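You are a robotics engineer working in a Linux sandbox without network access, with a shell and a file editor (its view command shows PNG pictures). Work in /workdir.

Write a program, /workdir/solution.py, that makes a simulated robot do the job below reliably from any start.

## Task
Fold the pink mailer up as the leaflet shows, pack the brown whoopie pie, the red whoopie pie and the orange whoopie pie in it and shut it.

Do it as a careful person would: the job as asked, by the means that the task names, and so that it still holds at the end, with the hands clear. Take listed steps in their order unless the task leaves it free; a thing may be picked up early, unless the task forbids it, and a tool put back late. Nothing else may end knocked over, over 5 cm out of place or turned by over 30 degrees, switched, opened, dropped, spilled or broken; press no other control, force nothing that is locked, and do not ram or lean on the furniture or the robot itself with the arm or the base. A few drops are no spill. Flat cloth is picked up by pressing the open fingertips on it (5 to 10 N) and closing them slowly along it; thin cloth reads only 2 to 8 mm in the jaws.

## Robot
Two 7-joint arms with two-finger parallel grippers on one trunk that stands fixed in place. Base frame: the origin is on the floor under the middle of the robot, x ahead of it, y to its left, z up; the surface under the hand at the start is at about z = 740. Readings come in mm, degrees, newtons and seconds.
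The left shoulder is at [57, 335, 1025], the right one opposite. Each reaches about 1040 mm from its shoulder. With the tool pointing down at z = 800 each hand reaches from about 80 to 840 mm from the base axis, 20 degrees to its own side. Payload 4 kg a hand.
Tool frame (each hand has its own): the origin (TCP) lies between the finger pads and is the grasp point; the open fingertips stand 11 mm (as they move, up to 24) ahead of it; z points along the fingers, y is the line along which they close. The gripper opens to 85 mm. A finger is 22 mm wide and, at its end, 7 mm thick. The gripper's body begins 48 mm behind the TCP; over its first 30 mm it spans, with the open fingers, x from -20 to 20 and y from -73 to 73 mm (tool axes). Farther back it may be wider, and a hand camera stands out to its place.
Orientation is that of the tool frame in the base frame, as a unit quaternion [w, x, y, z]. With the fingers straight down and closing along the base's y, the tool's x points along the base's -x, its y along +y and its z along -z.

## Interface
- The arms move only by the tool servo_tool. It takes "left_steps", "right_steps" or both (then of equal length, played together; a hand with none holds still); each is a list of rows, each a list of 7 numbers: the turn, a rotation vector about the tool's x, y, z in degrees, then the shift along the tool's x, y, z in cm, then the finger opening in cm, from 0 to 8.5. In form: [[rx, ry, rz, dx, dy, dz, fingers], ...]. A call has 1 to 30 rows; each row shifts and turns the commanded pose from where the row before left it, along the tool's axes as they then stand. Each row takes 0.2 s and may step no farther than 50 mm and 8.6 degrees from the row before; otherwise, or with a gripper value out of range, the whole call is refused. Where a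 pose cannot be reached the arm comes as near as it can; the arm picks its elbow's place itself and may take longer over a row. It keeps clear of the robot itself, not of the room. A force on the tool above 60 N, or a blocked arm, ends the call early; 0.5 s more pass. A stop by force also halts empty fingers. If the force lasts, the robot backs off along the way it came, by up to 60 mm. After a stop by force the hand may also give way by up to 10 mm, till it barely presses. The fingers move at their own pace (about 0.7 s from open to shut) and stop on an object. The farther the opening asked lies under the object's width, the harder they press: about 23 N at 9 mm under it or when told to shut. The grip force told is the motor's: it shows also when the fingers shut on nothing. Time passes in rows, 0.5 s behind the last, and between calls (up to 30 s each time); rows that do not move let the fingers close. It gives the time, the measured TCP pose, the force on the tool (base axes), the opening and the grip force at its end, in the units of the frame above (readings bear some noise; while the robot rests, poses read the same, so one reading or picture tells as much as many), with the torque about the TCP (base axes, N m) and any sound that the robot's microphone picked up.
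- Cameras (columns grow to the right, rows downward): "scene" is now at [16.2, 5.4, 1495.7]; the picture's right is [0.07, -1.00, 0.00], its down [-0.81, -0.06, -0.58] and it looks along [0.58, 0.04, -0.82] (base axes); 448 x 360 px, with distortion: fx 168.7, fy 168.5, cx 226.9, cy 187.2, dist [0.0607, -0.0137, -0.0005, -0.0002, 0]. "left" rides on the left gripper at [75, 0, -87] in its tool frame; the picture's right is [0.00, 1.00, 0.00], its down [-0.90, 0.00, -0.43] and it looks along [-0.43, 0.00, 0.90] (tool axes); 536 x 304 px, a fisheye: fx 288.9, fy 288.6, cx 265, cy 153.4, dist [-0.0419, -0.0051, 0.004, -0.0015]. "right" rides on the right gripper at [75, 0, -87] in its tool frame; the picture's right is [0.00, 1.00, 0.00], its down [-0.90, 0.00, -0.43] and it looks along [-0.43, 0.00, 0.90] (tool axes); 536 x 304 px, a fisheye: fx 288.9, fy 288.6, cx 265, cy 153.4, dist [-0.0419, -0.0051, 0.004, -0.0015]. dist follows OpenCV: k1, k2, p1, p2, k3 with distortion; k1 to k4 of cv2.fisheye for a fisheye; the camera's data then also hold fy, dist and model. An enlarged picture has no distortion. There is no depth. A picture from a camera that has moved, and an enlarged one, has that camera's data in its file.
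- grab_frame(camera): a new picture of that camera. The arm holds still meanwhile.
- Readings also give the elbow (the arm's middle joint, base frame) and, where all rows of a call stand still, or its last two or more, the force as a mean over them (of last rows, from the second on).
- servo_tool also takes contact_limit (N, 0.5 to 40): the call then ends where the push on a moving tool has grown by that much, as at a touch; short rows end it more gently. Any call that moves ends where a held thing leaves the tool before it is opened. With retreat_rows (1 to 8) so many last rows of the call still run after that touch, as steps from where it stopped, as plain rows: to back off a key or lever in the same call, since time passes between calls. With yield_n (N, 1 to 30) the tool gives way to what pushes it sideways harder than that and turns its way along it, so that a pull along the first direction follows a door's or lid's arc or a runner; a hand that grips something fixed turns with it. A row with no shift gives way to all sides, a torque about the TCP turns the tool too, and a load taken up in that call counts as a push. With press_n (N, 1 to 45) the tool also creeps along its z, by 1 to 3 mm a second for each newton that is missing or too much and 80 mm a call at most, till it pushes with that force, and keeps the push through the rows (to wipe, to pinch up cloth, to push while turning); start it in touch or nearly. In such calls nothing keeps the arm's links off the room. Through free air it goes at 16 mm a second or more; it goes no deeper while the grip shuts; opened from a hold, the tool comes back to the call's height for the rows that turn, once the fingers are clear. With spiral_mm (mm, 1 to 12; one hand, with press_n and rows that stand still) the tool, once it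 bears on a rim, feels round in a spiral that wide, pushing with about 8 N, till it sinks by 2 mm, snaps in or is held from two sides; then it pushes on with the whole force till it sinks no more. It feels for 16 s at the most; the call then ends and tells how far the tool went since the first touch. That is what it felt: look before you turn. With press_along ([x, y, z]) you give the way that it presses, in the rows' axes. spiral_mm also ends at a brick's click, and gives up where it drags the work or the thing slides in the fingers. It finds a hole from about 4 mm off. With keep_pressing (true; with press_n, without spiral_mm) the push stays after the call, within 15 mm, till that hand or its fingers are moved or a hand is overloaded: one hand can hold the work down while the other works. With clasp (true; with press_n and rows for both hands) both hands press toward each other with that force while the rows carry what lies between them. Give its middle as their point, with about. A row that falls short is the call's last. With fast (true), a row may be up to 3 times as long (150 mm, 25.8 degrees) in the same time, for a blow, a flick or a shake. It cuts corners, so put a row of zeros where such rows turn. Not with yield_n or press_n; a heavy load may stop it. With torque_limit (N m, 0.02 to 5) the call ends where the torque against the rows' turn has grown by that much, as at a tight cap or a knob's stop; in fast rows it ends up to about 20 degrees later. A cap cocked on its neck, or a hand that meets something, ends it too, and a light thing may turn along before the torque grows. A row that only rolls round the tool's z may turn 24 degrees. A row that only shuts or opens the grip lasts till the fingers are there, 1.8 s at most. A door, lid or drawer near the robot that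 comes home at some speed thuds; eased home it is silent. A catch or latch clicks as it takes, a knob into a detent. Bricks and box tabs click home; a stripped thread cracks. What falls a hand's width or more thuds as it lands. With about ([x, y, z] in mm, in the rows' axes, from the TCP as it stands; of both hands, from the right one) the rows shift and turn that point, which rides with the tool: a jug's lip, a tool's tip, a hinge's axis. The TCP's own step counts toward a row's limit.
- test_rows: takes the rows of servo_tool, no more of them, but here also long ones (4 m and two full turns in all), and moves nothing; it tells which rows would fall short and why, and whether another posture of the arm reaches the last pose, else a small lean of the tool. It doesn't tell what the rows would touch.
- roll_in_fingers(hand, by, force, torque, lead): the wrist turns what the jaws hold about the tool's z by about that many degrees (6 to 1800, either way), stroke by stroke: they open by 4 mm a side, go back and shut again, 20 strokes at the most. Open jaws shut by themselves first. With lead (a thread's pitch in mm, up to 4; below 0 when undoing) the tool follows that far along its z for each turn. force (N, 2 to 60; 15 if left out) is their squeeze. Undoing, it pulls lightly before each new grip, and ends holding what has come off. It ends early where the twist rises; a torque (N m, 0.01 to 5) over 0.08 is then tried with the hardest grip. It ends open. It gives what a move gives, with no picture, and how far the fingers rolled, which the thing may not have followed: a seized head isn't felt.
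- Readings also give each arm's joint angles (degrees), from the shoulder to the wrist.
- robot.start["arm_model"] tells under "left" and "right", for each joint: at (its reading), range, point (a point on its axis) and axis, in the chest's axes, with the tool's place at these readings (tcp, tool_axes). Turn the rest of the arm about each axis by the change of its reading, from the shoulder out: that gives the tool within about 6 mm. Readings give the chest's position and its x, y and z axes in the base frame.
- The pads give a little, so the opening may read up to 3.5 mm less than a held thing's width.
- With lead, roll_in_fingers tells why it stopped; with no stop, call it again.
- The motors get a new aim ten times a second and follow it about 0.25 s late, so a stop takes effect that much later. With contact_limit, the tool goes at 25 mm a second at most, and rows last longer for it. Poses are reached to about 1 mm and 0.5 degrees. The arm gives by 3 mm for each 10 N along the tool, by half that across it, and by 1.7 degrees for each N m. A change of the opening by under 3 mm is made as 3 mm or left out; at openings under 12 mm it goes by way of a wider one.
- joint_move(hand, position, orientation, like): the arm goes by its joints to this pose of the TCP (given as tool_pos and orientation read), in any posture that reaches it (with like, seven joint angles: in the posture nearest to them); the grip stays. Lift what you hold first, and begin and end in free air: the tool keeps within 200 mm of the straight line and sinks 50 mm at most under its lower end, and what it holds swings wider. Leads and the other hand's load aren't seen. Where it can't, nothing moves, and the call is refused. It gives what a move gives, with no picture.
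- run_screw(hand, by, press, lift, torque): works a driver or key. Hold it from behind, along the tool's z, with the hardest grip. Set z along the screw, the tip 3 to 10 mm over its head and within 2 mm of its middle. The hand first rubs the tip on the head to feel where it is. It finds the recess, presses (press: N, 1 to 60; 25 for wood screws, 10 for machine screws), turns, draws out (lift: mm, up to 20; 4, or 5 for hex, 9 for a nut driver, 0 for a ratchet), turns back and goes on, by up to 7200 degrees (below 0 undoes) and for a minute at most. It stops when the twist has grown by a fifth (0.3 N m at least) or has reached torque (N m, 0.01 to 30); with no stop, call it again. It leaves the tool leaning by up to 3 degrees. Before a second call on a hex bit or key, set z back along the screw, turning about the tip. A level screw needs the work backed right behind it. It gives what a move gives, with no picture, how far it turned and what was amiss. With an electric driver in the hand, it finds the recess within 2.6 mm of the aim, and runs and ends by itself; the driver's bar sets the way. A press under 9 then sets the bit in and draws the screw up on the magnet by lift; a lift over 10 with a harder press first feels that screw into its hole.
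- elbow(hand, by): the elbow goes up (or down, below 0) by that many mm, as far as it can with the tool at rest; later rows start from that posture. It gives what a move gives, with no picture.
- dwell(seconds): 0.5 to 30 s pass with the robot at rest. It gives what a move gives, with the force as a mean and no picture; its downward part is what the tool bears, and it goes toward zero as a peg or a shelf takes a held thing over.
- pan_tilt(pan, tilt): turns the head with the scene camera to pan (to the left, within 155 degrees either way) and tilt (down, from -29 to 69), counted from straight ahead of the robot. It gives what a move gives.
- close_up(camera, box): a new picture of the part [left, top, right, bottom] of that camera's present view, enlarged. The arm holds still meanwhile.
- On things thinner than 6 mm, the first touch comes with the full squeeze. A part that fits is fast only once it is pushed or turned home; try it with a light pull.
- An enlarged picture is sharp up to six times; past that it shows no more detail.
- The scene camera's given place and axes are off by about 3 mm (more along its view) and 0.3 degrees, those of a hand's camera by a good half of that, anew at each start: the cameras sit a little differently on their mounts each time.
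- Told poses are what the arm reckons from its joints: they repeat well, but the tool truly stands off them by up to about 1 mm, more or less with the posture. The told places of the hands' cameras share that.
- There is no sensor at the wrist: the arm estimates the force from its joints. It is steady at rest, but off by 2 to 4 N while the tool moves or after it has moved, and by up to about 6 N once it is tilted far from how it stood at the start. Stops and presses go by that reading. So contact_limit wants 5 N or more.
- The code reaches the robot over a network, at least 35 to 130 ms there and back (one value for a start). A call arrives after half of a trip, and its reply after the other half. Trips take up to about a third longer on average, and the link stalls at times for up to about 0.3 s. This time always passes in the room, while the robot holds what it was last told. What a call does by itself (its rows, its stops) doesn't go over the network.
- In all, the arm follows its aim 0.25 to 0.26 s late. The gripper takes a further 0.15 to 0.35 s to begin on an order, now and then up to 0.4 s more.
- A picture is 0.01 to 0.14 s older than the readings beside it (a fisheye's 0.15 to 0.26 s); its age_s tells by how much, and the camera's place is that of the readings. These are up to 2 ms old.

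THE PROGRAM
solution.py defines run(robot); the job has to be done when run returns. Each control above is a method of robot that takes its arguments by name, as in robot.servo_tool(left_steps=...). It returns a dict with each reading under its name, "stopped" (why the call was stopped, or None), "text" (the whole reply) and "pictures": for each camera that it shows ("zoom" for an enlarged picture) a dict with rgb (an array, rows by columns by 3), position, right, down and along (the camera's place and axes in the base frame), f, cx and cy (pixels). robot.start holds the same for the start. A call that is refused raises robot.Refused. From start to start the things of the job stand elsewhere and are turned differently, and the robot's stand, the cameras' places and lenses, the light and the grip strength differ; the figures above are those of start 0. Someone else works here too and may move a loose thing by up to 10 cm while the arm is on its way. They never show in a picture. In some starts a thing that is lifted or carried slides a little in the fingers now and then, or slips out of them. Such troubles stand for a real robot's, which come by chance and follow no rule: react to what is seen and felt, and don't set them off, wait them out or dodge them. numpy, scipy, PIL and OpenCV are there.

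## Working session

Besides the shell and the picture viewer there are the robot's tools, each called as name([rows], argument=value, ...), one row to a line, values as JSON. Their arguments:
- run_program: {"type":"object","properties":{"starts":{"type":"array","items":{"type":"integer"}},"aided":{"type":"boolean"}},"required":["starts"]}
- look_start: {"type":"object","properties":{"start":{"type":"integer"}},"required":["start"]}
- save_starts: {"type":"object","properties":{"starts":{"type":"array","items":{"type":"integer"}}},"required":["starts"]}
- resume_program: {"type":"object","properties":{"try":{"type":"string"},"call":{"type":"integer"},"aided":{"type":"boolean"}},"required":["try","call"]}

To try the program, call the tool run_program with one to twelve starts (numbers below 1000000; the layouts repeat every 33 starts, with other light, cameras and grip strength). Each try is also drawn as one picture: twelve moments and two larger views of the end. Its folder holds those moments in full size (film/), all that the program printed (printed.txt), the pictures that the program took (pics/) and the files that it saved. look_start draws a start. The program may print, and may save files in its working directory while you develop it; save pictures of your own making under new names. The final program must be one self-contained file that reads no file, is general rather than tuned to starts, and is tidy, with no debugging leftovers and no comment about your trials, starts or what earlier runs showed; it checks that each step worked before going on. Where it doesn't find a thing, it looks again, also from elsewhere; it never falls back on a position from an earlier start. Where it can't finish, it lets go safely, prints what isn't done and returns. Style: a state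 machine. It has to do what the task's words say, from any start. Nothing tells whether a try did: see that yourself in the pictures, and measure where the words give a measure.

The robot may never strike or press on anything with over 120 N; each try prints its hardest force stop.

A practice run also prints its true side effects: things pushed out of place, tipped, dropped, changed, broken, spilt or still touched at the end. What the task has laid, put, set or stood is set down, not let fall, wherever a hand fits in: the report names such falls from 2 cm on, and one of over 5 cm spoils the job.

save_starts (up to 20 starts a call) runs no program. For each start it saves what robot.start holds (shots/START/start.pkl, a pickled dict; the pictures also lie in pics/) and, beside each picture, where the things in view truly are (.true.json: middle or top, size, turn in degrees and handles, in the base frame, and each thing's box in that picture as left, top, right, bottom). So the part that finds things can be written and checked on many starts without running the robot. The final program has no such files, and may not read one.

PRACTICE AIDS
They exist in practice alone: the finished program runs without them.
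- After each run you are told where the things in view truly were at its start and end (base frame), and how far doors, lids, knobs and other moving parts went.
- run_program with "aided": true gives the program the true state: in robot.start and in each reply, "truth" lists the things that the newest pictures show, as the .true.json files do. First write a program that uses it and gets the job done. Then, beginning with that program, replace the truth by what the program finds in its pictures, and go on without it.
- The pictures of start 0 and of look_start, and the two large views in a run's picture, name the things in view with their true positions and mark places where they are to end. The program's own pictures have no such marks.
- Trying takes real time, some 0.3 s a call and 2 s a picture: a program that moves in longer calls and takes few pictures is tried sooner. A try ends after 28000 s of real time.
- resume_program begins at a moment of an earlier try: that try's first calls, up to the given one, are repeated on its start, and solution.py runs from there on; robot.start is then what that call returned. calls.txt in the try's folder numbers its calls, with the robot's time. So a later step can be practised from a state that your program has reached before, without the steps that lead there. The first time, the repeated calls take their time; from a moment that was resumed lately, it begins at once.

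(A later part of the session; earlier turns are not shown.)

```bash
cd /workdir; cat src/g_work.py
```

```text
# ---------------------------------------------------------------------------------------------------
# The motions on the mailer
#
# A crease springs back by about two fifths, so each one is folded well past its angle and held there.
# ---------------------------------------------------------------------------------------------------

WALL_Y = 51.5
RIM = 59.5
LID_LENGTH = 99.3
LID_HINGE = vec(0, 51, 59.7)
NOTCH = vec(147.5, 53, 0)  # the corner between an ear and a side wall
CAGES = [{LEFT: vec(x, y, 0), RIGHT: vec(-x, -y, 0)} for x in (-1, 1) for y in (-1, 1)]
REAR_NOTCHES = {LEFT: vec(-1, 1, 0), RIGHT: vec(1, 1, 0)}


def parking_pose(hand):
    return vec(350, -SIDE[hand] * 420, TABLE_HEIGHT + 260, 0, 0, SIDE[hand] * 90, 0)


def slope(elevation):
    """Along a panel that points to the front and up by this angle, and its normal into the box."""
    return vec(0, -cos(elevation), sin(elevation)), vec(0, -sin(elevation), -cos(elevation))


class Work:
    """The hands' ways in the mailer's frame. A spin of 0 has the hand's camera toward the mailer's
    front, 90 toward the other hand and 180 toward the lid."""

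    def __init__(self, robot):
        self.arms = Arms(robot)
        self.mailer = None
        self.table = None
        self.picked_at = None

    def pose(self, hand, point, lean=(0, 0), spin=0, opening=0):
        heading = usable_heading(hand, self.mailer.yaw - 90 - SIDE[hand] * spin)
        return vec(*self.mailer.world(point), *self.mailer.axes[:2, :2] @ lean, heading, opening)

    def aimed(self, hand, point, back, camera_side, opening=0):
        axes = self.mailer.axes
        return pose_of(hand, self.mailer.world(point), axes @ back, axes @ camera_side, opening)

    def finger_depth(self, hand, normal, lean, spin):
        """How far the shut fingers stand out from the middle of their tips along a direction."""
        axes = tool_frame(self.pose(hand, (0, 0, 0), lean, spin))[1]
        x, y, z = axes.T @ self.mailer.axes @ normal
        return max(11 * abs(x) + 6.5 * abs(y), 7.5 * abs(x) + 13 * abs(y) - 5 * z)

    def pushing(self, hand, point, normal, lean, spin):
        """The pose in which the shut fingers push along normal on the card whose middle plane holds point."""
        depth = HALF_CARD + self.finger_depth(hand, normal, lean, spin)
        return self.pose(hand, point - depth * normal, lean, spin)

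    def tip(self, hand):
        return self.mailer.local(self.arms.tip(hand))

    def lifted(self, hand, height, opening=None):
        return raised(self.arms.aim[hand], height, opening)

    def at_least(self, hand, height):
        """The hand's pose, lifted to this height above the table if it is lower."""
        return self.lifted(hand, max(0, TABLE_HEIGHT + height - self.arms.aim[hand][2]))

    def hold(self, hand, point, lean, spin, force, hover):
        """Hold the mailer on the table by pressing on a point of it."""
        def above(height):
            return self.pose(hand, vec(*point) + height * EZ, lean, spin)

        self.arms.travel({hand: [above(hover)]})
        self.arms.move({hand: [above(13)]})
        if self.arms.touch(hand, above(-8)) is None:
            raise Trouble("the mailer is not under the holding hand")
        self.arms.press_down(hand, force)

    def is_at(self, hand, point):
        return np.linalg.norm(self.tip(hand) - point) < 15

    def park(self, *hands):
        """Take hands up and out of the head camera's sight."""
        self.rise(*hands)
        self.arms.travel({hand: [parking_pose(hand)] for hand in hands})

    def square_up(self, *hands):
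        """Park hands and bring their arms into the posture that keeps them off the trunk and each other."""
        self.park(*hands)
        for hand in hands:
            self.arms.change_posture(hand, parking_pose(hand))

    def back_off(self, hand):
        """Let go, and draw the hand back along its fingers."""
        self.arms.adopt(hand)
        loose = opened(self.arms.aim[hand], min(85, self.arms.opening(hand) + 10))
        drawn = loose - vec(*70 * self.arms.axes(hand)[:, 2], 0, 0, 0, 0)
        self.arms.travel({hand: [loose] * 4 + [drawn]}, step=12)

    def rise(self, *hands, height=150):
        self.arms.travel({hand: [self.at_least(hand, height)] for hand in hands})

    def hover_over(self, hand, point, sense):
        """Hold the hand's camera over a point of the base frame, from the one side or the other."""
        away = point - self.arms.shoulder[hand]
        heading = np.degrees(np.arctan2(away[1], away[0])) + 90 * sense
        self.arms.travel({hand: [vec(*point + (60 * cos(heading), 60 * sin(heading), 170), 0, 0, heading, 0)]})

    # Sliding the flat blank. A grip tells in which notch each hand's finger stands: opposite notches cage
    # the blank, and the two rear ones draw it squarely toward the robot.

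    def cage(self, places, grip, gap, height=None):
        """The fingers' ways for the blank's places; without a height they feel along the table."""
        middle, ways = places[len(places) // 2], {}
        for hand, signs in grip.items():
            away = middle.world(signs * NOTCH) - self.arms.shoulder[hand]
            bearing = np.degrees(np.arctan2(away[1], away[0]))
            quarters = round(wrap(bearing - middle.yaw) / 90)
            heading = bearing + wrap(middle.yaw + 90 * quarters - bearing)
            point = signs * (NOTCH + ((6.5, 11, 0) if quarters % 2 else (11, 6.5, 0)) + gap)
            tips = np.array([place.world(point) for place in places])
            margin = self.table.margin(tips)
            level = np.where(np.diff(margin, append=margin[-1]) > 0.2, np.interp(margin, (-4, 4), (0.8, -1)), -1)
            level -= np.interp(margin, (-38, -22), (12, 0))  # card droops beyond the table's edge
            tips[:, 2] += level if height is None else height
            poses = [self.arms.within_reach(hand, vec(*tip, 0, 0, heading + place.yaw - middle.yaw, 0))
                     for tip, place in zip(tips, places)]
            ways[hand] = [raised(pose, np.abs(tool_frame(pose)[1][2, :2]) @ (11, 6.5)) for pose in poses]
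        return ways

    def choose_grip(self, route):
        """The cage that serves best, and the part of the route for which it serves."""
        def part(grip):
            crossed = [unit(place.axes @ (grip[LEFT] * NOTCH))[1] < cos(75) for place in route] + [True]
            return route[:crossed.index(True)]

        def worth(grip):
            places = part(grip)
            if len(places) < 2:
                return -np.inf
            poses = np.array(list(self.cage(places, grip, 0, 0).values()))
            room = self.table.room(route[0].world([1.15 * signs * NOTCH for signs in grip.values()])).min()
            overhang = (self.table.margin(poses[..., :3]) < 0).sum()
            return len(places) - 0.3 * overhang - 0.4 * np.abs(poses[..., 3:5]).max() - 4 * max(0, 22 - room)

        best = max(CAGES, key=worth)
        return best, part(best)

    def over_notches(self, places, grip):
        self.rise(*HANDS, height=110)
        self.arms.travel({hand: way[:1] for hand, way in self.cage(places, grip, 12, 110).items()})

    def slide_blank(self, places, grip, quick=False):
        def at(index, gap, height=None):
            return {hand: [way[index]] for hand, way in self.cage(places, grip, gap, height).items()}

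        self.arms.move(at(0, 12, 22))
        if self.arms.move(at(0, 12, 5), step=4, contact_limit=7):
            raise Trouble("something lies in a notch of the blank")
        self.arms.move(at(0, 12, 1), step=4)
        self.arms.move(at(0, 5), step=3)
        pace = {"step": 2 * SNATCH, "turn": 20, "fast": True} if quick else {"step": 10, "turn": 4}
        self.arms.move(self.cage(places, grip, 0.7), **pace)
        self.arms.move(at(-1, 7, 2), step=4)
        self.arms.travel(at(-1, 12, 110))

    # Front and back wall; sense is -1 for the front and 1 for the back.

    def on_wall(self, hand, sense, x, angle, lean, spin):
        normal = vec(0, -sense * sin(angle), cos(angle))
        point = vec(x, sense * (WALL_Y + 47 * cos(angle)), HALF_CARD + 47 * sin(angle))
        return self.pushing(hand, point, normal, lean, spin)

    def crease_wall(self, hand, sense, x, lean, spin, last_lean, goal):
        """Push the upright wall over to the goal, making up for the arm's give, and let it come back."""
        self.arms.move({hand: [self.on_wall(hand, sense, x, a, lean, spin) for a in np.linspace(100, goal, 6)]},
                       step=10)
        depth = HALF_CARD + self.finger_depth(hand, vec(0, -sense * sin(goal), cos(goal)), lean, spin)
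        asked = goal
        for _ in range(6):
            _, y, z = self.tip(hand) * (1, sense, 1) - (0, WALL_Y, HALF_CARD)
            reached = np.degrees(np.arctan2(z, y) + np.arcsin(depth / np.hypot(y, z)))
            if reached > goal - 1 or np.linalg.norm(self.arms.force(hand)) > 36:
                break
            asked += min(6, 1.4 * (goal - reached))
            self.arms.move({hand: [self.on_wall(hand, sense, x, asked, lean, spin)]}, step=3)
        self.arms.wait(8)
        way = zip(np.linspace(goal, 65, 6), np.linspace(lean, last_lean, 6))
        self.arms.move({hand: [self.on_wall(hand, sense, x, a, leaning, spin) for a, leaning in way]}, step=15)

    FRONT_LEAN = (-20, -52)
    SIDEWAYS = (78, 0)

    def get_under_lid(self, rock):
        """Rock the blank over the table's edge, so that the right fingers can slip under its far end."""
        def left(height):
            return self.pose(LEFT, (-30, -95, height), self.FRONT_LEAN, 90)

        def right(*point):
            return self.pose(RIGHT, point, self.SIDEWAYS, 180)

        self.arms.travel({LEFT: [left(70)], RIGHT: [right(120, 226, 100)]})
        self.arms.move({LEFT: [left(14)], RIGHT: [right(115, 222, 48)]})
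        if rock:
            self.arms.move({LEFT: [left(-12)]}, step=3)
        self.arms.move({RIGHT: [right(64, 222, 48)]}, step=15)
        self.arms.move({LEFT: [left(15)]}, step=4)
        self.hold(LEFT, (0, -18, 3), self.FRONT_LEAN, 90, force=30, hover=37)

    def fold_back_wall(self, goal):
        def behind(angle, radius, x, lean):
            point = (x, WALL_Y + radius * cos(angle) + 12 * sin(angle), 1.5 + radius * sin(angle) - 12 * cos(angle))
            return self.pose(RIGHT, point, lean, 180)

        way = ((25, 177, 64, self.SIDEWAYS), (40, 177, 64, self.SIDEWAYS), (55, 177, 64, (70, 5)),
               (70, 170, 60, (60, 10)), (85, 165, 55, (50, 20)), (92, 120, 35, (30, 25)))
        self.arms.move({RIGHT: [behind(*at) for at in way] + [self.on_wall(RIGHT, 1, 0, 90, (0, 28), 180)]}, step=15)
        self.crease_wall(RIGHT, 1, 0, (0, 20), 180, (15, 35), goal)
        self.arms.travel({LEFT: [self.lifted(LEFT, 40)], RIGHT: [self.pose(RIGHT, (0, 105, 45), (15, 35), 180)]})
        self.arms.travel({LEFT: [self.pose(LEFT, (-60, -130, 90), (-18, -34))],
                          RIGHT: [self.pose(RIGHT, (200, 110, 120), (30, 10), 180)]})

    def hold_floor_from_right(self, x):
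        self.arms.travel({RIGHT: [self.pose(RIGHT, (200, 15, 120), (45, -5))]})
        self.hold(RIGHT, (x, 22, 3), (45, -5), 0, force=30, hover=67)

    def fold_front_wall(self, x, goal):
        """Lift the wall from below, where it overhangs the table."""
        low, high = vec(-18, -34), vec(-18, -18)
        self.arms.travel({LEFT: [self.pose(LEFT, (-60, -130, 90), low)]})
        self.arms.move({LEFT: [self.pose(LEFT, (x, y, z), low) for y, z in ((-140, 30), (-122, -20), (-109, -20))]})
        way = [self.on_wall(LEFT, -1, x, a, low + (high - low) * max(0, a / 45 - 1), 0) for a in range(0, 91, 10)]
        self.arms.move({LEFT: way}, step=6)
        self.crease_wall(LEFT, -1, x, high, 0, high, goal)
        self.arms.travel({LEFT: [self.pose(LEFT, (x, -110, 45), high)], RIGHT: [self.lifted(RIGHT, 90)]})
        self.arms.travel({LEFT: [self.pose(LEFT, (-60, -130, 100), high)],
                          RIGHT: [self.pose(RIGHT, (220, 0, 130), (30, 0))]})

    def push_back(self, distance):
        """Push the mailer away from the robot with open fingers on its front wall."""
        def at(y, z):
            return self.pose(LEFT, (0, y, z), (0, 0), 0, 85)

        self.arms.travel({LEFT: [at(-95, 80)]})
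        self.arms.move({LEFT: [at(-82, 17)]})
        self.arms.move({LEFT: [at(distance - 66, 17)]}, step=8)
        away = self.pose(LEFT, (-130, distance - 100, 130))
        self.arms.travel({LEFT: [at(distance - 92, 17), at(distance - 100, 80), away]})

    def push_left(self, distance):
        """Push the box to the left with open fingers on its right wall."""
        def at(x, z):
            return self.pose(RIGHT, (x, 2, z), (12, -16), 90, 56)

        self.arms.travel({RIGHT: [at(140, 90)]})
        self.arms.move({RIGHT: [at(130, 22)]})
        self.arms.move({RIGHT: [at(116 - distance, 22)]}, step=8)
        self.arms.travel({RIGHT: [at(140 - distance, 22), self.pose(RIGHT, (220 - distance, 0, 130), (30, 0), 90)]})

    # Ears and side walls: the hand of that side works while the other one holds the floor down.

    def beside(self, hand):
        return self.pose(hand, (SIDE[hand] * 210, 0, 125), (SIDE[hand] * 45, 0), 90)

    def stand_by(self):
        """Both hands to the sides of the box."""
        self.rise(*HANDS, height=115)
        self.arms.travel({hand: [self.beside(hand)] for hand in HANDS})

    def brace(self, hand):
        side = SIDE[hand]
        point = (side * 28, 7, 3)
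        if not self.is_at(hand, point):
            self.stand_by()
            self.hold(hand, point, (side * 11, -11), -40, force=25, hover=110)

    def fold_ear(self, hand, sense, goal):
        side = SIDE[hand]
        lean = (side * 50, -8 if sense > 0 else 0)

        def free(x, y, z):
            return self.pose(hand, (side * x, sense * y, z), lean, 90)

        def on_ear(angle):
            radius = np.interp(angle, (100, 140), (32, 39))
            point = vec(side * (100 + radius * cos(angle)), sense * (WALL_Y - radius * sin(angle)), 17)
            return self.pushing(hand, point, vec(-side * sin(angle), -sense * cos(angle), 0), lean, 90)

        self.arms.travel({hand: [free(205, 100, 70), free(180, 125, 35), free(135, 122, 17)]})
        angles = (*range(-15, 121, 15), goal - 20, goal - 10, goal)
        self.arms.move({hand: [free(128, 95, 17)] + [on_ear(a) for a in angles]}, step=8)
        self.arms.wait(6)
        self.arms.move({hand: [on_ear(a) for a in (120, 95, 70)] + [free(150, 20, 25), free(190, 20, 70)]}, step=15)

    SIDE_LENGTH = 121.4  # from the floor's crease to the free edge of the inner wall

    def on_side(self, hand, angle, radius, lean=0, lower=0.0):
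        side = SIDE[hand]
        point = (side * (103.3 + radius * cos(angle) + 1.5 * sin(angle) + 11 * cos(lean)),
                 np.interp(angle, (20, 50), (28, 0)), radius * sin(angle) - 11 * sin(lean) - lower)
        return self.pose(hand, point, (side * lean, 0), 90)

    def pick_up_side(self, hand, preload):
        """Raise the flat side by rubbing a finger up its free edge, then slide the finger under it."""
        length = self.SIDE_LENGTH
        self.arms.travel({hand: [self.on_side(hand, 12, length + 14)]})
        table = self.arms.touch(hand, self.on_side(hand, 0, length + 14, lower=3))
        lower = 0.1 if table is None else float(np.clip(self.mailer.z - table[2], -1.5, 1.5)) + 0.1
        self.arms.travel({hand: [self.on_side(hand, 5, length + 12)]}, step=6)

        def at(angle, radius, lean=0):
            return self.on_side(hand, angle, radius, lean, lower)

        for first in (True, False):
            self.arms.move({hand: [at(3, length + 8)]})
            self.arms.move({hand: [at(0, length + 5)]}, step=3)
            self.arms.move({hand: [at(0, length - preload)]}, step=2)
            if first:  # a short stroke leaves the edge a little off the table
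                self.arms.move({hand: [at(7, length - preload), at(7, length + 12)]}, step=3)
        self.arms.move({hand: [at(4, 116), at(9, 116, 20), at(15, 114, 38), at(22, 106, 45)]}, step=3, turn=4)

    def stand_up_side(self, hand):
        """Stand the outer wall up and bend the inner wall in over the box, then let both spring back."""
        side = SIDE[hand]

        def over(angle):
            point = vec(side * (103.3 - 38 * sin(angle)), 0, RIM + 38 * cos(angle) + 4 * sin(angle))
            normal = vec(-side * cos(angle), 0, -sin(angle))
            return self.pushing(hand, point, normal, (side * np.interp(angle, (0, 60), (45, 25)), 0), 90)

        way = ((30, 102), (42, 98), (55, 95), (66, 90), (76, 80), (90, 76))
        if self.arms.move({hand: [self.on_side(hand, *at, 45) for at in way]}, step=6, contact_limit=25):
            raise Trouble("the side has caught on the hand")
        self.arms.wait(5)
        self.arms.move({hand: [over(a) for a in (0, 15, 30, 45, 55, 65, 75, 85)]}, step=6)
        self.arms.wait(6)
        away = self.pose(hand, (side * 215, 0, 80), (side * 45, 0), 90)
        self.arms.move({hand: [over(a) for a in (70, 50, 30, 10)] + [away]}, step=15)

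    def jaws_on_side(self, hand, x, z, lean, opening):
        """The outer finger's pad is at (x, z), the other finger nearer the box's middle."""
        side = SIDE[hand]
        point = (side * (x - opening / 2 * cos(lean)), 3, z + opening / 2 * sin(lean))
        return self.pose(hand, point, (side * lean, -12 * (1 - lean / 50)), 0, opening)

    def roll_side(self, hand):
        """Take the side between open jaws and roll the inner wall down into the box."""
        def jaws(*way):
            return {hand: [self.jaws_on_side(hand, *at) for at in way]}

        self.arms.travel(jaws((225, 55, 50, 0), (225, 50, 50, 48)))
        self.arms.move(jaws((200, 36, 50, 48), (160, 38, 50, 48)), step=10)
        self.arms.move(jaws((130, 46, 50, 48), (104.8, 47, 50, 48)), step=5)
        self.arms.move(jaws((104.8, 46, 22, 45), (104.8, 46, 0, 42)), turn=4)
        self.arms.move(jaws((104.8, 33, 0, 39), (104.8, 22, 0, 33)), step=3)

    def over_side(self, hand, x, z, opening):
        return self.pose(hand, (SIDE[hand] * x, 3, z), (0, -12), 0, opening)

    def pinch_side(self, hand):
        """Close the jaws that stand astride the double wall, till the inner wall is upright. Its tab drags
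        on the floor, so they take it low down, and lower still if it sticks."""
        def narrowing(height, *openings):
            return [self.jaws_on_side(hand, 104.8, height, 0, opening) for opening in openings]

        for height in (13, 10):
            self.arms.move({hand: narrowing(height, 29, 29, 29, 25, 21, 17, 17)})
            self.arms.move({hand: narrowing(height, 13, 13, 10, 10) + [self.over_side(hand, 100, height, 0)] * 4})
            self.arms.wait(2)
            if self.arms.opening(hand) < 13:
                break
        self.arms.move({hand: [self.lifted(hand, 0, 22)] * 2})
        self.arms.travel({hand: [self.over_side(hand, 100, 85, 22)]})

    def press_side(self, hand, height):
        """Press on the top of the double wall, so that its tab goes into the slot."""
        self.arms.travel({hand: [self.over_side(hand, 98, 85, 0)] * 2})
        self.arms.move({hand: [self.over_side(hand, 98, 70, 0)]})
        self.arms.move({hand: [self.over_side(hand, 98, height, 0)]}, step=3)
        self.arms.travel({hand: [self.over_side(hand, 98, 100, 0)]})

    # The pies are soft, so the left hand holds them lightly.

    PIE_LEAN = (0, -12)
    PIE_GRIP = 47.5
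    GRIP_HEIGHT = 6  # of the fingertips above the pie's foot
    FIRST_LIFT = 12

    def at_pie(self, sticker, height, opening):
        """The pose with the fingertips this high above a pie's foot, which is on the board or on the table."""
        foot = sticker[2] - STICKER_HEIGHT - TABLE_HEIGHT
        foot = max(foot, BOARD_HEIGHT) if foot > 3 else 0
        pose = vec(*sticker[:2], TABLE_HEIGHT + foot + height, -12, 0, -180, opening)
        while self.arms.stretch(LEFT, pose) > LONGEST_ARM and pose[3] > -32:
            pose[3] -= 1
        return pose

    def in_box(self, x, y, z, opening):
        return self.pose(LEFT, (x, y, z), self.PIE_LEAN, 0, opening)

    def round_lid(self, start, end):
        """Corners of a way between the pies' side of the table and the box that keeps off the open lid."""
        def corner(pose):
            x, y, z = self.mailer.local(pose[:3])
            return vec(*self.mailer.world((min(x, -245) if y > 0 else -190, y, z)), *pose[3:])

        return [corner(start), corner(end)]

    def holds_pie(self):
        return self.arms.grips(LEFT) and abs(self.arms.opening(LEFT) - self.PIE_GRIP) < 3

    def surround_pie(self, sticker):
        """Bring the open fingers to where the hand can stand still while they close on the pie."""
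        self.picked_at = self.at_pie(sticker, self.GRIP_HEIGHT, self.PIE_GRIP)
        self.arms.move({LEFT: [opened(self.picked_at, 70)]}, step=12)

    def lift_pie(self, sticker):
        self.surround_pie(sticker)
        self.arms.move({LEFT: [self.picked_at] * 2})
        self.arms.move({LEFT: [raised(self.picked_at, self.FIRST_LIFT)]}, step=6)

    def set_pie_down(self):
        """Stand the pie where it was picked, and open the fingers round it."""
        self.arms.move({LEFT: [self.picked_at] + [opened(self.picked_at, 70)] * 4}, step=7)

    def carry_pie(self, x, y):
        """Take the pie over the wall and stand it on the box's floor."""
        start, end = self.at_least(LEFT, 64), self.in_box(x, y - 15, 82, self.PIE_GRIP)
        way = [start, *self.round_lid(start, self.in_box(0, -5, 82, self.PIE_GRIP)), end]
        legs = ((way + [self.in_box(x, y, 52, self.PIE_GRIP)], 25),
                ([self.in_box(x, y, 2 * HALF_CARD + self.GRIP_HEIGHT + 2, self.PIE_GRIP)], 7))
        for way, step in legs:
            if not self.holds_pie() or self.arms.move({LEFT: way}, step=step, carrying=True):
                raise Trouble("the pie is not in the fingers")

    def put_pie_back(self):
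        start, end = self.at_least(LEFT, 82), raised(self.picked_at, 60)
        self.arms.move({LEFT: [start, *self.round_lid(start, end), end]}, step=25)
        self.set_pie_down()

    def release_pie(self):
        self.arms.move({LEFT: [self.lifted(LEFT, 0, 56)] * 4})
        x, y, _ = self.tip(LEFT)
        self.arms.move({LEFT: [self.in_box(x, y - 6, 50, 56)]}, step=12)
        self.arms.travel({LEFT: [self.in_box(x, y - 18, 95, 56), self.in_box(0, -5, 95, 0)]})

    def shove_pie(self, place, goal):
        """Push a pie on the box's floor from its place to the goal with the shut fingers."""
        way = unit(vec(*goal, 0) - vec(*place, 0))
        reach = PIE_RADIUS + self.finger_depth(LEFT, way, self.PIE_LEAN, 0)

        def behind(point, gap, z):
            return self.in_box(*(point - (reach + gap) * way[:2]), z, 0)

        self.arms.move({LEFT: [behind(place, 5, 95), behind(place, 5, 45)]}, step=25)
        self.arms.move({LEFT: [behind(place, 5, 14), behind(goal, 0, 14), behind(goal, 5, 14)]}, step=7)
        self.arms.travel({LEFT: [behind(goal, 5, 60), self.in_box(0, -5, 95, 0)]})

    # The lid; its elevation is 0 when it is shut.

    def hold_rim(self, hand):
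        side = SIDE[hand]
        point = (side * 56, -WALL_Y, RIM + 4)
        if not self.is_at(hand, point):
            self.stand_by()
            self.hold(hand, point, (side * 52, -3), 90, force=20, hover=40)

    def fold_wing(self, hand, elevation, pinch):
        """Sweep the wing round with one finger, then pinch it toward the lid. The finger works low and near
        the wing's rim, or it would push the lid over."""
        side = SIDE[hand]
        along, inward = slope(elevation)
        back, camera_side = side * EX * sin(60) + along * cos(60), along * sin(60) - side * EX * cos(60)

        def at(x, depth, opening, height=50):
            point = LID_HINGE + side * x * EX + height * along + (depth - 0.5 - opening / 2) * inward
            return self.aimed(hand, point - 11 * camera_side, back, camera_side, opening)

        def on_wing(angle):
            radius = np.interp(angle, (0, 30, 60), (44, 41, 42))
            return at(92 + radius * cos(angle) + 1.5 * sin(angle), radius * sin(angle) - 1.5 * cos(angle) - 6.5,
                      np.interp(angle, (50, 90), (0, 44)), np.interp(angle, (60, 90), (47, 50)))

        self.arms.travel({hand: [raised(at(168, -35, 0), 30)]})
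        self.arms.move({hand: [at(136, -34, 0, 47)]}, step=20)
        self.arms.move({hand: [on_wing(a) for a in (0, 15, 30, 45)]}, step=6)
        self.arms.move({hand: [on_wing(a) for a in range(55, 91, 7)] + [at(76, 35, 40), at(56, 28, 32)]}, step=4)
        self.arms.move({hand: [at(56, w - 1.5, w) for w in (27, 22, pinch, pinch, pinch, pinch)]})
        self.arms.wait(7)
        self.arms.move({hand: [at(56, 30, 36), at(80, 35, 44), at(135, 35, 44)]}, step=8)
        self.arms.travel({hand: [raised(at(168, 20, 0), 30)]})

    def bend_flap(self, elevation, fold, goal):
        """Pinch the tuck flap and turn it about its crease."""
        def at(lid, flap, opening, reach=12):
            along = slope(lid - flap)[0]
            point = LID_HINGE + 30 * EX + LID_LENGTH * slope(lid)[0] + reach * along
            return self.aimed(RIGHT, point, along, -EX, opening)

        start = max(fold, 23)
        self.arms.travel({RIGHT: [self.pose(RIGHT, (190, 50, 220), (30, 10), 90), at(elevation, start, 70, 80)]})
        self.arms.move({RIGHT: [at(elevation, start, 70)]}, step=15)
        self.arms.move({RIGHT: [at(elevation, start, 0)] * 5})
        if self.arms.opening(RIGHT) < 1.2:
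            raise Trouble("the flap is not in the fingers")
        self.arms.move({RIGHT: [at(*state, 0) for state in np.linspace((elevation, start), (143, goal), 9)]}, turn=5)
        self.arms.wait(7)
        self.arms.move({RIGHT: [at(*state, 0) for state in np.linspace((143, goal), (111, 70), 5)]}, turn=5)
        self.arms.move({RIGHT: [at(111, 70, 40)] * 3})
        self.arms.travel({RIGHT: [at(111, 70, 40, 80)]}, step=15)

    def flank_lid(self):
        """The left hand before the box and the right one behind its lid."""
        self.arms.travel({LEFT: [self.pose(LEFT, (-150, -130, 130))],
                          RIGHT: [self.pose(RIGHT, (40, 130, 245), (0, 0), 180)]})

    def lower_lid(self, elevation):
        """Crease the lid's hinge by pushing the lid nearly shut, with the left fingers as a stop in front."""
        def on_lid(angle, gap=0):
            along, inward = slope(angle)
            point = LID_HINGE + np.interp(angle, (9, 45, 110), (64, 72, 84)) * along - gap * inward
            return self.pushing(RIGHT, point, inward, (0, 0), 180)

        def stop(y, z):
            return self.pose(LEFT, (0, y, z), (-8, -42), 0, 85)

        self.arms.travel({RIGHT: [raised(on_lid(elevation, 25), 50)], LEFT: [stop(-115, 70)]})
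        self.arms.move({RIGHT: [on_lid(elevation, 20)], LEFT: [stop(-78, 33)]})
        self.arms.move({LEFT: [stop(-61.5, 33)]}, step=4)
        self.arms.move({RIGHT: [on_lid(a) for a in np.linspace(elevation, 38, 6)]}, step=8)
        self.arms.travel({LEFT: [stop(-115, 35)]}, step=15)
        self.arms.move({RIGHT: [on_lid(a) for a in (22, 7)]}, step=6)
        self.arms.wait(7)
        self.arms.move({RIGHT: [on_lid(a) for a in (20, 35, 50, 58)]}, step=10)
        self.arms.travel({RIGHT: [self.lifted(RIGHT, 30), self.pose(RIGHT, (0, 110, 160), (0, 12), 180)],
                          LEFT: [self.pose(LEFT, (0, -130, 90), (0, -10)), self.pose(LEFT, (-150, -130, 130))]})

    def tuck_flap(self, elevation, fold, extra):
        """Draw the flap back and down behind the front wall, with the right fingers as a stop behind."""
        def on_flap(lid, flap, gap=0):
            along, inward = slope(lid - flap)
            lean = np.interp(lid - flap, (-80, 0), (35, 12))
            point = LID_HINGE + LID_LENGTH * slope(lid)[0] + 22 * along - (HALF_CARD + gap) * inward
            return self.pose(LEFT, point - 11 * vec(0, cos(lean), sin(lean)), (0, -lean))

        def stop(y, z):
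            return self.pose(RIGHT, (0, y, z), (0, 12), 180, 85)

        self.arms.travel({LEFT: [self.pose(LEFT, (0, -130, 175), (0, -20)), on_flap(elevation + 16, fold)],
                          RIGHT: [stop(100, 150)]})
        self.arms.move({RIGHT: [stop(76, 50)]})
        self.arms.move({RIGHT: [stop(63.5, 50)]}, step=4)
        way = ((elevation + 5, fold), (39, fold), (38, 80), (37, 98), (36, 112 + extra), (34, 122 + extra),
               (26, 122 + extra), (18.5, 113 + extra))
        self.arms.move({LEFT: [on_flap(*state) for state in way]}, step=4)
        self.arms.move({LEFT: [on_flap(18.5, 102, 3), on_flap(18.5, 102, 25)]}, step=4)
        self.arms.travel({LEFT: [self.pose(LEFT, (0, -120, 120), (0, -10)), self.pose(LEFT, (-150, -130, 130))],
                          RIGHT: [stop(85, 50), stop(100, 130)]})

    def press_lid(self, elevation):
        def on_lid(angle, gap=0):
            along, inward = slope(angle)
            return self.pushing(RIGHT, LID_HINGE + 80 * along - gap * inward, inward, (8, 0), 180)

        self.arms.travel({RIGHT: [self.lifted(RIGHT, 20, 0), on_lid(elevation + 8, 25)]})
        self.arms.move({RIGHT: [on_lid(a) for a in np.linspace(elevation + 5, -3.5, 4)]}, step=4)
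        self.arms.wait(8)
        self.arms.travel({RIGHT: [self.lifted(RIGHT, 20)]}, step=4)
        self.arms.travel({RIGHT: [self.lifted(RIGHT, 60), self.pose(RIGHT, (220, 0, 150), (20, 0), 90)]})
```

```bash
cd /workdir; cat src/h_job.py; cat src/i_states.py
```

```text
# ---------------------------------------------------------------------------------------------------
# The job
# ---------------------------------------------------------------------------------------------------

WORK_AREA = [(x, y, TABLE_HEIGHT) for x in (270, 1000) for y in (-560, 420)]
PLACE_DOUBTS = {"x": 8, "y": 8, "yaw": 3}
PIE_PLACES = {"brown": (-60, 19), "red": (60, 19), "orange": (0, -7)}
PIES = tuple(PIE_PLACES)


class Job(Work):
    """What is done in each state, guided by the cameras."""

    def __init__(self, robot):
        super().__init__(robot)
        self.eyes = Eyes(robot)
        self.board = None
        self.stickers = {}
        self.attempt = 0

    # Looking at the mailer

    @staticmethod
    def match(views, guess, doubts):
        """The fitted mailer, and the share of its edges that the views bear out."""
        mailer = fit(views, guess, doubts)
        found, shown = agreement(views, mailer)
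        return mailer, found / max(shown, 40)

    def look(self, *creases):
        """Measure the mailer's place and folds anew, above all the named ones. Tells how far it has moved."""
        before = self.mailer
        doubts = {name: 10 if name in creases else 2 for name, angle in before.folds.items()
                  if name in creases or abs(angle) > 5} | PLACE_DOUBTS
        views = [self.eyes.on_mailer(before), *map(self.eyes.from_hand, HANDS)]
        mailer, share = self.match(views, before, doubts)
        if share < 0.4:
            views[0] = self.eyes.on_mailer(before, 150)
            other = self.match(views, search(views[0], before, 144, 66), doubts)
            mailer, share = max((mailer, share), other, key=lambda found: found[1])
        for crease in PATTERN.lineage(creases[0]) if creases else ():
            if crease in creases and (other := likeliest_fold(views, mailer, crease)) is not mailer:
                mailer, share = self.match(views, other, doubts)
        if share < 0.25:
            raise Trouble("the mailer is not to be seen")
        self.mailer = mailer
        return float(np.linalg.norm(mailer.world([NOTCH, -NOTCH]) - before.world([NOTCH, -NOTCH]), axis=1).max())

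    def look_under_hand(self, *creases):
        """Measure the mailer once a hand holds it."""
        if self.look(*creases) > 20:
            raise Trouble("the mailer is not where the holding hand went")

    def verify(self, folds, least):
        """Look whether the creases rest about as given, the first of them at the least angle or more."""
        self.mailer.folds.update(folds)
        self.look(*folds)
        crease = next(iter(folds))
        if self.mailer.folds[crease] < least:
            raise Trouble(f"the crease of the {crease} panel rests at {self.mailer.folds[crease]:.0f} degrees")

    def calibrate(self, hands):
        """Learn how the cameras sit on their mounts from views of the flat blank from opposite sides."""
        views = [self.eyes.on_mailer(self.mailer)]
        for hand in hands:
            for sense in (SIDE[hand], -SIDE[hand]):
                self.hover_over(hand, self.mailer.world(BALANCE) - SIDE[hand] * 90 * EY, sense)
                views.append(self.eyes.from_hand(hand))
            self.park(hand)
        cameras = [self.eyes.cameras[name] for name in ("scene", *hands)]
        self.mailer = fit(views, self.mailer, PLACE_DOUBTS, (12, 8, 5, 3, 2, 2), cameras=cameras)

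    def inset(self):
        """How far the middle of the floor lies from the table's front edge."""
        normal, offset = self.table.front
        return self.mailer.origin @ normal - offset

    def elevation(self):
        return 180 - self.mailer.folds["back"] - self.mailer.folds["lid"]

    # The flat blank

    def survey(self):
        for hand in HANDS:
            self.arms.change_posture(hand, parking_pose(hand))
        self.eyes.turn_head((-3, -22, 16, 5)[self.attempt], 54)
        view = self.eyes.from_head(WORK_AREA)
        rough = search(view, Mailer(560, -150, 0, TABLE_HEIGHT), 240, 180)
        self.mailer, share = self.match([view], rough, PLACE_DOUBTS)
        if share < 0.25:
            raise Trouble("the mailer is not to be seen")
        self.calibrate([RIGHT])
        self.table = Table(self.eyes.from_head(WORK_AREA), self.mailer)

    def slide(self, places, grip, quick=False):
        """Slide the blank through the places, unless it has been moved meanwhile. Tells whether it did."""
        self.over_notches(places, grip)
        if self.look() > 5:
            return False
        self.slide_blank(places, grip, quick)
        self.mailer = places[-1]
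        self.look()
        return True

    def pull_free(self):
        """The board may rest on the blank's rim. A slow pull would take it along, a quick one does not."""
        goal = self.table.escape(self.mailer)
        if goal:
            grip, places = self.choose_grip([self.mailer, goal])
            if not self.slide(places, grip, quick=True):
                raise Trouble("the blank has been moved")
            self.park(*HANDS)
            self.table = Table(self.eyes.from_head(WORK_AREA), self.mailer)

    def lay_at_edge(self):
        goal = self.table.folding_place(self.mailer)
        for _ in range(10):
            x, y, _ = goal.local(self.mailer.origin)
            askew = abs(wrap(self.mailer.yaw - goal.yaw))
            if abs(x) < 12 and abs(y) < 5 and askew < 2.5:
                return
            if abs(x) < 12 + y and y > 3 * askew - 4 and askew < 10:
                steps = np.linspace(self.mailer.origin, goal.origin, int(np.hypot(x, y) / 6) + 2)
                turns = np.linspace(wrap(self.mailer.yaw - goal.yaw), 0, len(steps))
                grip, places = REAR_NOTCHES, [goal.moved(*at[:2], goal.yaw + t) for at, t in zip(steps, turns)]
            else:
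                grip, places = self.choose_grip(self.table.route(self.mailer, goal.shifted(0, 35)))
            self.slide(places, grip)
        raise Trouble("the blank does not come to the table's edge")

    def measure_blank(self):
        self.square_up(*HANDS)
        self.look()
        self.calibrate(HANDS)

    # The walls

    def check_overhang(self):
        square = self.table.square_place(self.mailer, WALL_Y, self.mailer.y)
        if abs(self.inset() - WALL_Y) > 14 or abs(wrap(self.mailer.yaw - square.yaw)) > 6:
            raise Trouble("the front wall does not overhang the table's edge",
                          back_to="lay the blank at the table's edge" if self.mailer.folds["back"] < 30 else None)

    def raise_back_wall(self):
        self.look()
        self.check_overhang()
        flat = self.mailer.folds["back"] < 10
        self.get_under_lid(rock=flat)
        if flat:
            self.verify({"back": 15, "lid": 10}, least=8)
        self.look_under_hand()
        self.fold_back_wall(156 + 2 * self.attempt)

    def raise_front_wall(self):
        self.check_overhang()
        x = 45 if self.mailer.y > -235 else -25  # far to the right, the left wrist would meet the right shoulder
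        self.hold_floor_from_right(x + 35)
        self.look_under_hand()
        self.fold_front_wall(x, 156 + 2 * self.attempt)

    def move_to_bench(self):
        for _ in range(3):
            distance = self.table.bench_inset() - self.inset()
            if distance < 12:
                return
            self.push_back(distance)
            self.mailer = self.mailer.shifted(0, distance)
            self.look()
        raise Trouble("the mailer does not slide back from the table's edge")

    def turn_ear_in(self, hand, sense):
        self.brace(OTHER[hand])
        self.look_under_hand()
        self.fold_ear(hand, sense, 155 + 3 * self.attempt)

    def raise_side(self, hand):
        self.brace(OTHER[hand])
        self.look_under_hand()
        self.pick_up_side(hand, 5 + self.attempt)
        self.verify(side_folds(hand, 16), least=8)
        self.stand_up_side(hand)

    def roll_side_in(self, hand):
        self.brace(OTHER[hand])
        self.look_under_hand()
        self.arms.heard = ""
        self.roll_side(hand)
        self.pinch_side(hand)

    def lock_side(self, hand):
        self.brace(OTHER[hand])
        if self.attempt and "click" not in self.arms.heard:
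            self.look_under_hand()
            self.roll_side(hand)
            self.pinch_side(hand)
        self.press_side(hand, 55.5 - self.attempt)
        if "click" not in self.arms.heard:
            raise Trouble(f"the {hand} tab has not clicked into its slot")
        self.mailer.folds.update({hand + " front ear": 90, hand + " back ear": 90})

    def bring_near(self):
        """Push the box toward the left hand, which is to pack it, as far as there is room."""
        self.stand_by()
        self.square_up(LEFT)
        self.look()
        room = [distance for distance in range(20, int(BENCH_Y - self.mailer.y), 5)
                if not self.table.crowding(self.mailer, (-215 - distance, -100), (-70, 200))]
        if room:
            self.push_left(max(room))
            self.mailer = self.mailer.shifted(-max(room), 0)
        self.square_up(RIGHT)
        self.look()

    # The pies

    def is_in_box(self, point):
        return (np.abs(self.mailer.local(point)[:2]) < (80, 36)).all()

    def loose_pies(self, colours, centre, span):
        """The stickers of the pies that are still to be packed, as the head camera has them."""
        view = self.eyes.from_head([centre + (dx, dy, 0) for dx in (-span, span) for dy in (-span, span)])
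        stickers = [found for found in find_stickers(view, centre, span, 1.5) if not self.is_in_box(found[0])]
        return name_pies(view, stickers, colours)

    def find_board(self):
        for x, y, span in ((690, 160, 280), (640, -60, 400)):
            centre = vec(x, y, self.mailer.z + BOARD_HEIGHT + STICKER_HEIGHT)
            stickers = self.loose_pies(PIES, centre, span)
            if len(stickers) > 1:
                return np.median(list(stickers.values()), 0)
        raise Trouble("the pies are not to be seen")

    def spot_pie(self, colour):
        if colour not in self.stickers:
            self.park(LEFT)
            if self.board is None:
                self.board = self.find_board()
            for span in (140, 220, 400):
                self.stickers = self.loose_pies(PIES[PIES.index(colour):], self.board, span)
                if colour in self.stickers:
                    break
            else:
                raise Trouble(f"the {colour} pie is not to be seen")
        return self.stickers.pop(colour)

    def home_in_on_pie(self, colour):
        """Bring the open left fingers down round the pie. Returns the place of its sticker."""
        for _ in range(3):
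            sticker = self.spot_pie(colour)
            above = self.at_pie(sticker, 120, 70)
            detour = self.round_lid(self.arms.aim[LEFT], above) if self.tip(LEFT)[0] > -150 else []
            self.arms.travel({LEFT: detour + [above]})
            for sticker, _ in find_stickers(self.eyes.from_hand(LEFT), sticker, 25)[:1]:
                self.arms.travel({LEFT: [self.at_pie(sticker, 50, 70)]}, step=12)
                measured = measure_sticker(self.eyes.from_hand(LEFT), sticker, 10)
                if measured is not None:
                    self.surround_pie(measured)
                    closer = measure_sticker(self.eyes.from_hand(LEFT), measured, 4)
                    return measured if closer is None else closer
            self.stickers.clear()
        raise Trouble(f"the {colour} pie does not keep its place")

    def pick_up_pie(self, colour):
        """Lift the pie a little and see that it has come along. If it has slipped, set it down and grip it anew."""
        sticker = self.home_in_on_pie(colour)
        for _ in range(4):
            self.lift_pie(sticker)
            if self.holds_pie() and not is_left_behind(self.eyes.from_hand(LEFT), sticker, self.FIRST_LIFT):
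                return
            self.set_pie_down()
            sticker = measure_sticker(self.eyes.from_hand(LEFT), sticker, 10)
            if sticker is None:
                break
        raise Trouble(f"the {colour} pie does not stay in the fingers")

    def packed_pies(self):
        """Where pies lie in the box, as the left hand sees them from above it."""
        view = self.eyes.from_hand(LEFT)
        stickers = find_stickers(view, self.mailer.world((0, 0, 2 * HALF_CARD + STICKER_HEIGHT)), 100)
        return [self.mailer.local(sticker)[:2] for sticker, _ in stickers if self.is_in_box(sticker)]

    def count_packed(self):
        self.arms.travel({LEFT: self.round_lid(self.arms.aim[LEFT], self.in_box(0, -5, 95, 0))
                          + [self.in_box(0, -5, 95, 0)]})
        return len(self.packed_pies())

    def pack_pie(self, colour):
        number = PIES.index(colour) + 1
        goal = vec(*PIE_PLACES[colour])
        place = np.clip(goal, -28, 28)  # the fingers have no room to open nearer to a side wall
        if not self.attempt or self.count_packed() < number:
            self.pick_up_pie(colour)
            self.carry_pie(*place)
            self.release_pie()
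        pies = self.packed_pies()
        if len(pies) < number:
            raise Trouble(f"the {colour} pie is not to be seen in the box")
        if goal[0]:
            self.shove_pie(min(pies, key=lambda pie: np.linalg.norm(pie - place)), goal)
        self.look()

    # The lid

    def turn_wing_in(self, hand):
        self.hold_rim(OTHER[hand])
        self.look_under_hand("lid")
        self.fold_wing(hand, self.elevation(), 18 - self.attempt)

    def crease_flap(self):
        self.hold_rim(LEFT)
        self.look_under_hand("lid")
        self.bend_flap(self.elevation(), self.mailer.folds["flap"], 118)

    def crease_lid(self):
        self.square_up(*HANDS)
        self.flank_lid()
        self.look("lid")
        self.lower_lid(self.elevation())

    def tuck_in(self):
        self.square_up(*HANDS)
        self.flank_lid()
        self.look("lid", "flap")
        self.tuck_flap(self.elevation(), self.mailer.folds["flap"], 3 * self.attempt)

    def press_shut(self):
        self.press_lid(self.elevation())

    def withdraw(self):
        """Let go of everything and take both hands out of the way, whatever they were doing."""
        self.stickers.clear()
        steps = [(self.put_pie_back,)] if self.holds_pie() else []
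        holder_last = sorted(HANDS, key=lambda hand: self.arms.force(hand)[2])
        steps += [(self.back_off, hand) for hand in holder_last] + [(self.park, hand) for hand in HANDS]
        steps += [(self.arms.change_posture, hand, parking_pose(hand)) for hand in HANDS]
        for action, *arguments in steps:
            with suppress(Trouble, self.arms.robot.Refused):
                action(*arguments)


# ---------------------------------------------------------------------------------------------------
# The state machine
#
# A state has worked once the creases of its outcome rest about as given, the first of them at the least
# angle or more; states without an outcome check their work themselves. Then the next state follows.
# After a failure the hands withdraw, and the state is entered again, or the earlier one that is named.
# ---------------------------------------------------------------------------------------------------

State = namedtuple("State", "action arguments outcome least back_to", defaults=((), {}, 0, None))
ATTEMPTS = 6


def side_states(hand):
    return {
        f"raise the {hand} side": State(Job.raise_side, (hand,), side_folds(hand, 51), 45),
        f"roll the {hand} side in": State(Job.roll_side_in, (hand,), side_folds(hand, 90), 78),
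        f"lock the {hand} side": State(Job.lock_side, (hand,)),
    }


STATES = {
    "find the mailer": State(Job.survey),
    "pull the blank free": State(Job.pull_free),
    "lay the blank at the table's edge": State(Job.lay_at_edge),
    "measure the blank": State(Job.measure_blank),
    "raise the back wall": State(Job.raise_back_wall, (),
                                 {"back": 92, "lid": -20, "left back ear": -40, "right back ear": -40}, 86),
    "raise the front wall": State(Job.raise_front_wall, (),
                                  {"front": 93, "left front ear": -37, "right front ear": -37}, 86),
    "push the mailer back from the edge": State(Job.move_to_bench),
    **{f"turn the {hand} {end} ear in": State(Job.turn_ear_in, (hand, sense), {f"{hand} {end} ear": 86}, 70)
       for hand in (RIGHT, LEFT) for end, sense in (("front", -1), ("back", 1))},
    **side_states(LEFT),
    **side_states(RIGHT),
    "bring the box near the pies": State(Job.bring_near),
    **{f"pack the {colour} pie": State(Job.pack_pie, (colour,)) for colour in PIES},
    **{f"turn the {hand} wing in": State(Job.turn_wing_in, (hand,), {hand + " wing": 93, "lid": -20}, 78)
       for hand in HANDS},
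    "crease the flap": State(Job.crease_flap, (), {"flap": 66, "lid": -20}, 50),
    "lower the lid": State(Job.crease_lid, (), {"lid": 47, "flap": 66}, 35),
    "tuck the flap in": State(Job.tuck_in, (), {"lid": 71, "flap": 102}, 60),
    "press the lid shut": State(Job.press_shut, (), {"lid": 91, "flap": 89}, 84, back_to="tuck the flap in"),
}


def enter(job, state, disturbed):
    """Carry a state out and check it. After a disturbance, first see what is left to do."""
    if disturbed and job.table:
        job.look(*state.outcome)
        if state.outcome and job.mailer.folds[next(iter(state.outcome))] >= state.least:
            return
    state.action(job, *state.arguments)
    if state.outcome:
        job.verify(state.outcome, state.least)


def run(robot):
    job, names, failures = Job(robot), list(STATES), Counter()
    index, disturbed = 0, False
    while index < len(names):
        name = names[index]
        job.attempt = min(failures[name], 3)
        try:
            enter(job, STATES[name], disturbed)
            index, disturbed = index + 1, False
        except Exception as trouble:
            print(f"Could not {name}: {trouble}")
            failures[name] += 1
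            job.withdraw()
            if failures[name] == ATTEMPTS:
                print("Not done: " + "; ".join(names[index:]))
                return
            index, disturbed = names.index(getattr(trouble, "back_to", None) or STATES[name].back_to or name), True
    job.park(*HANDS)
    print("The mailer is folded up, packed and shut.")
```

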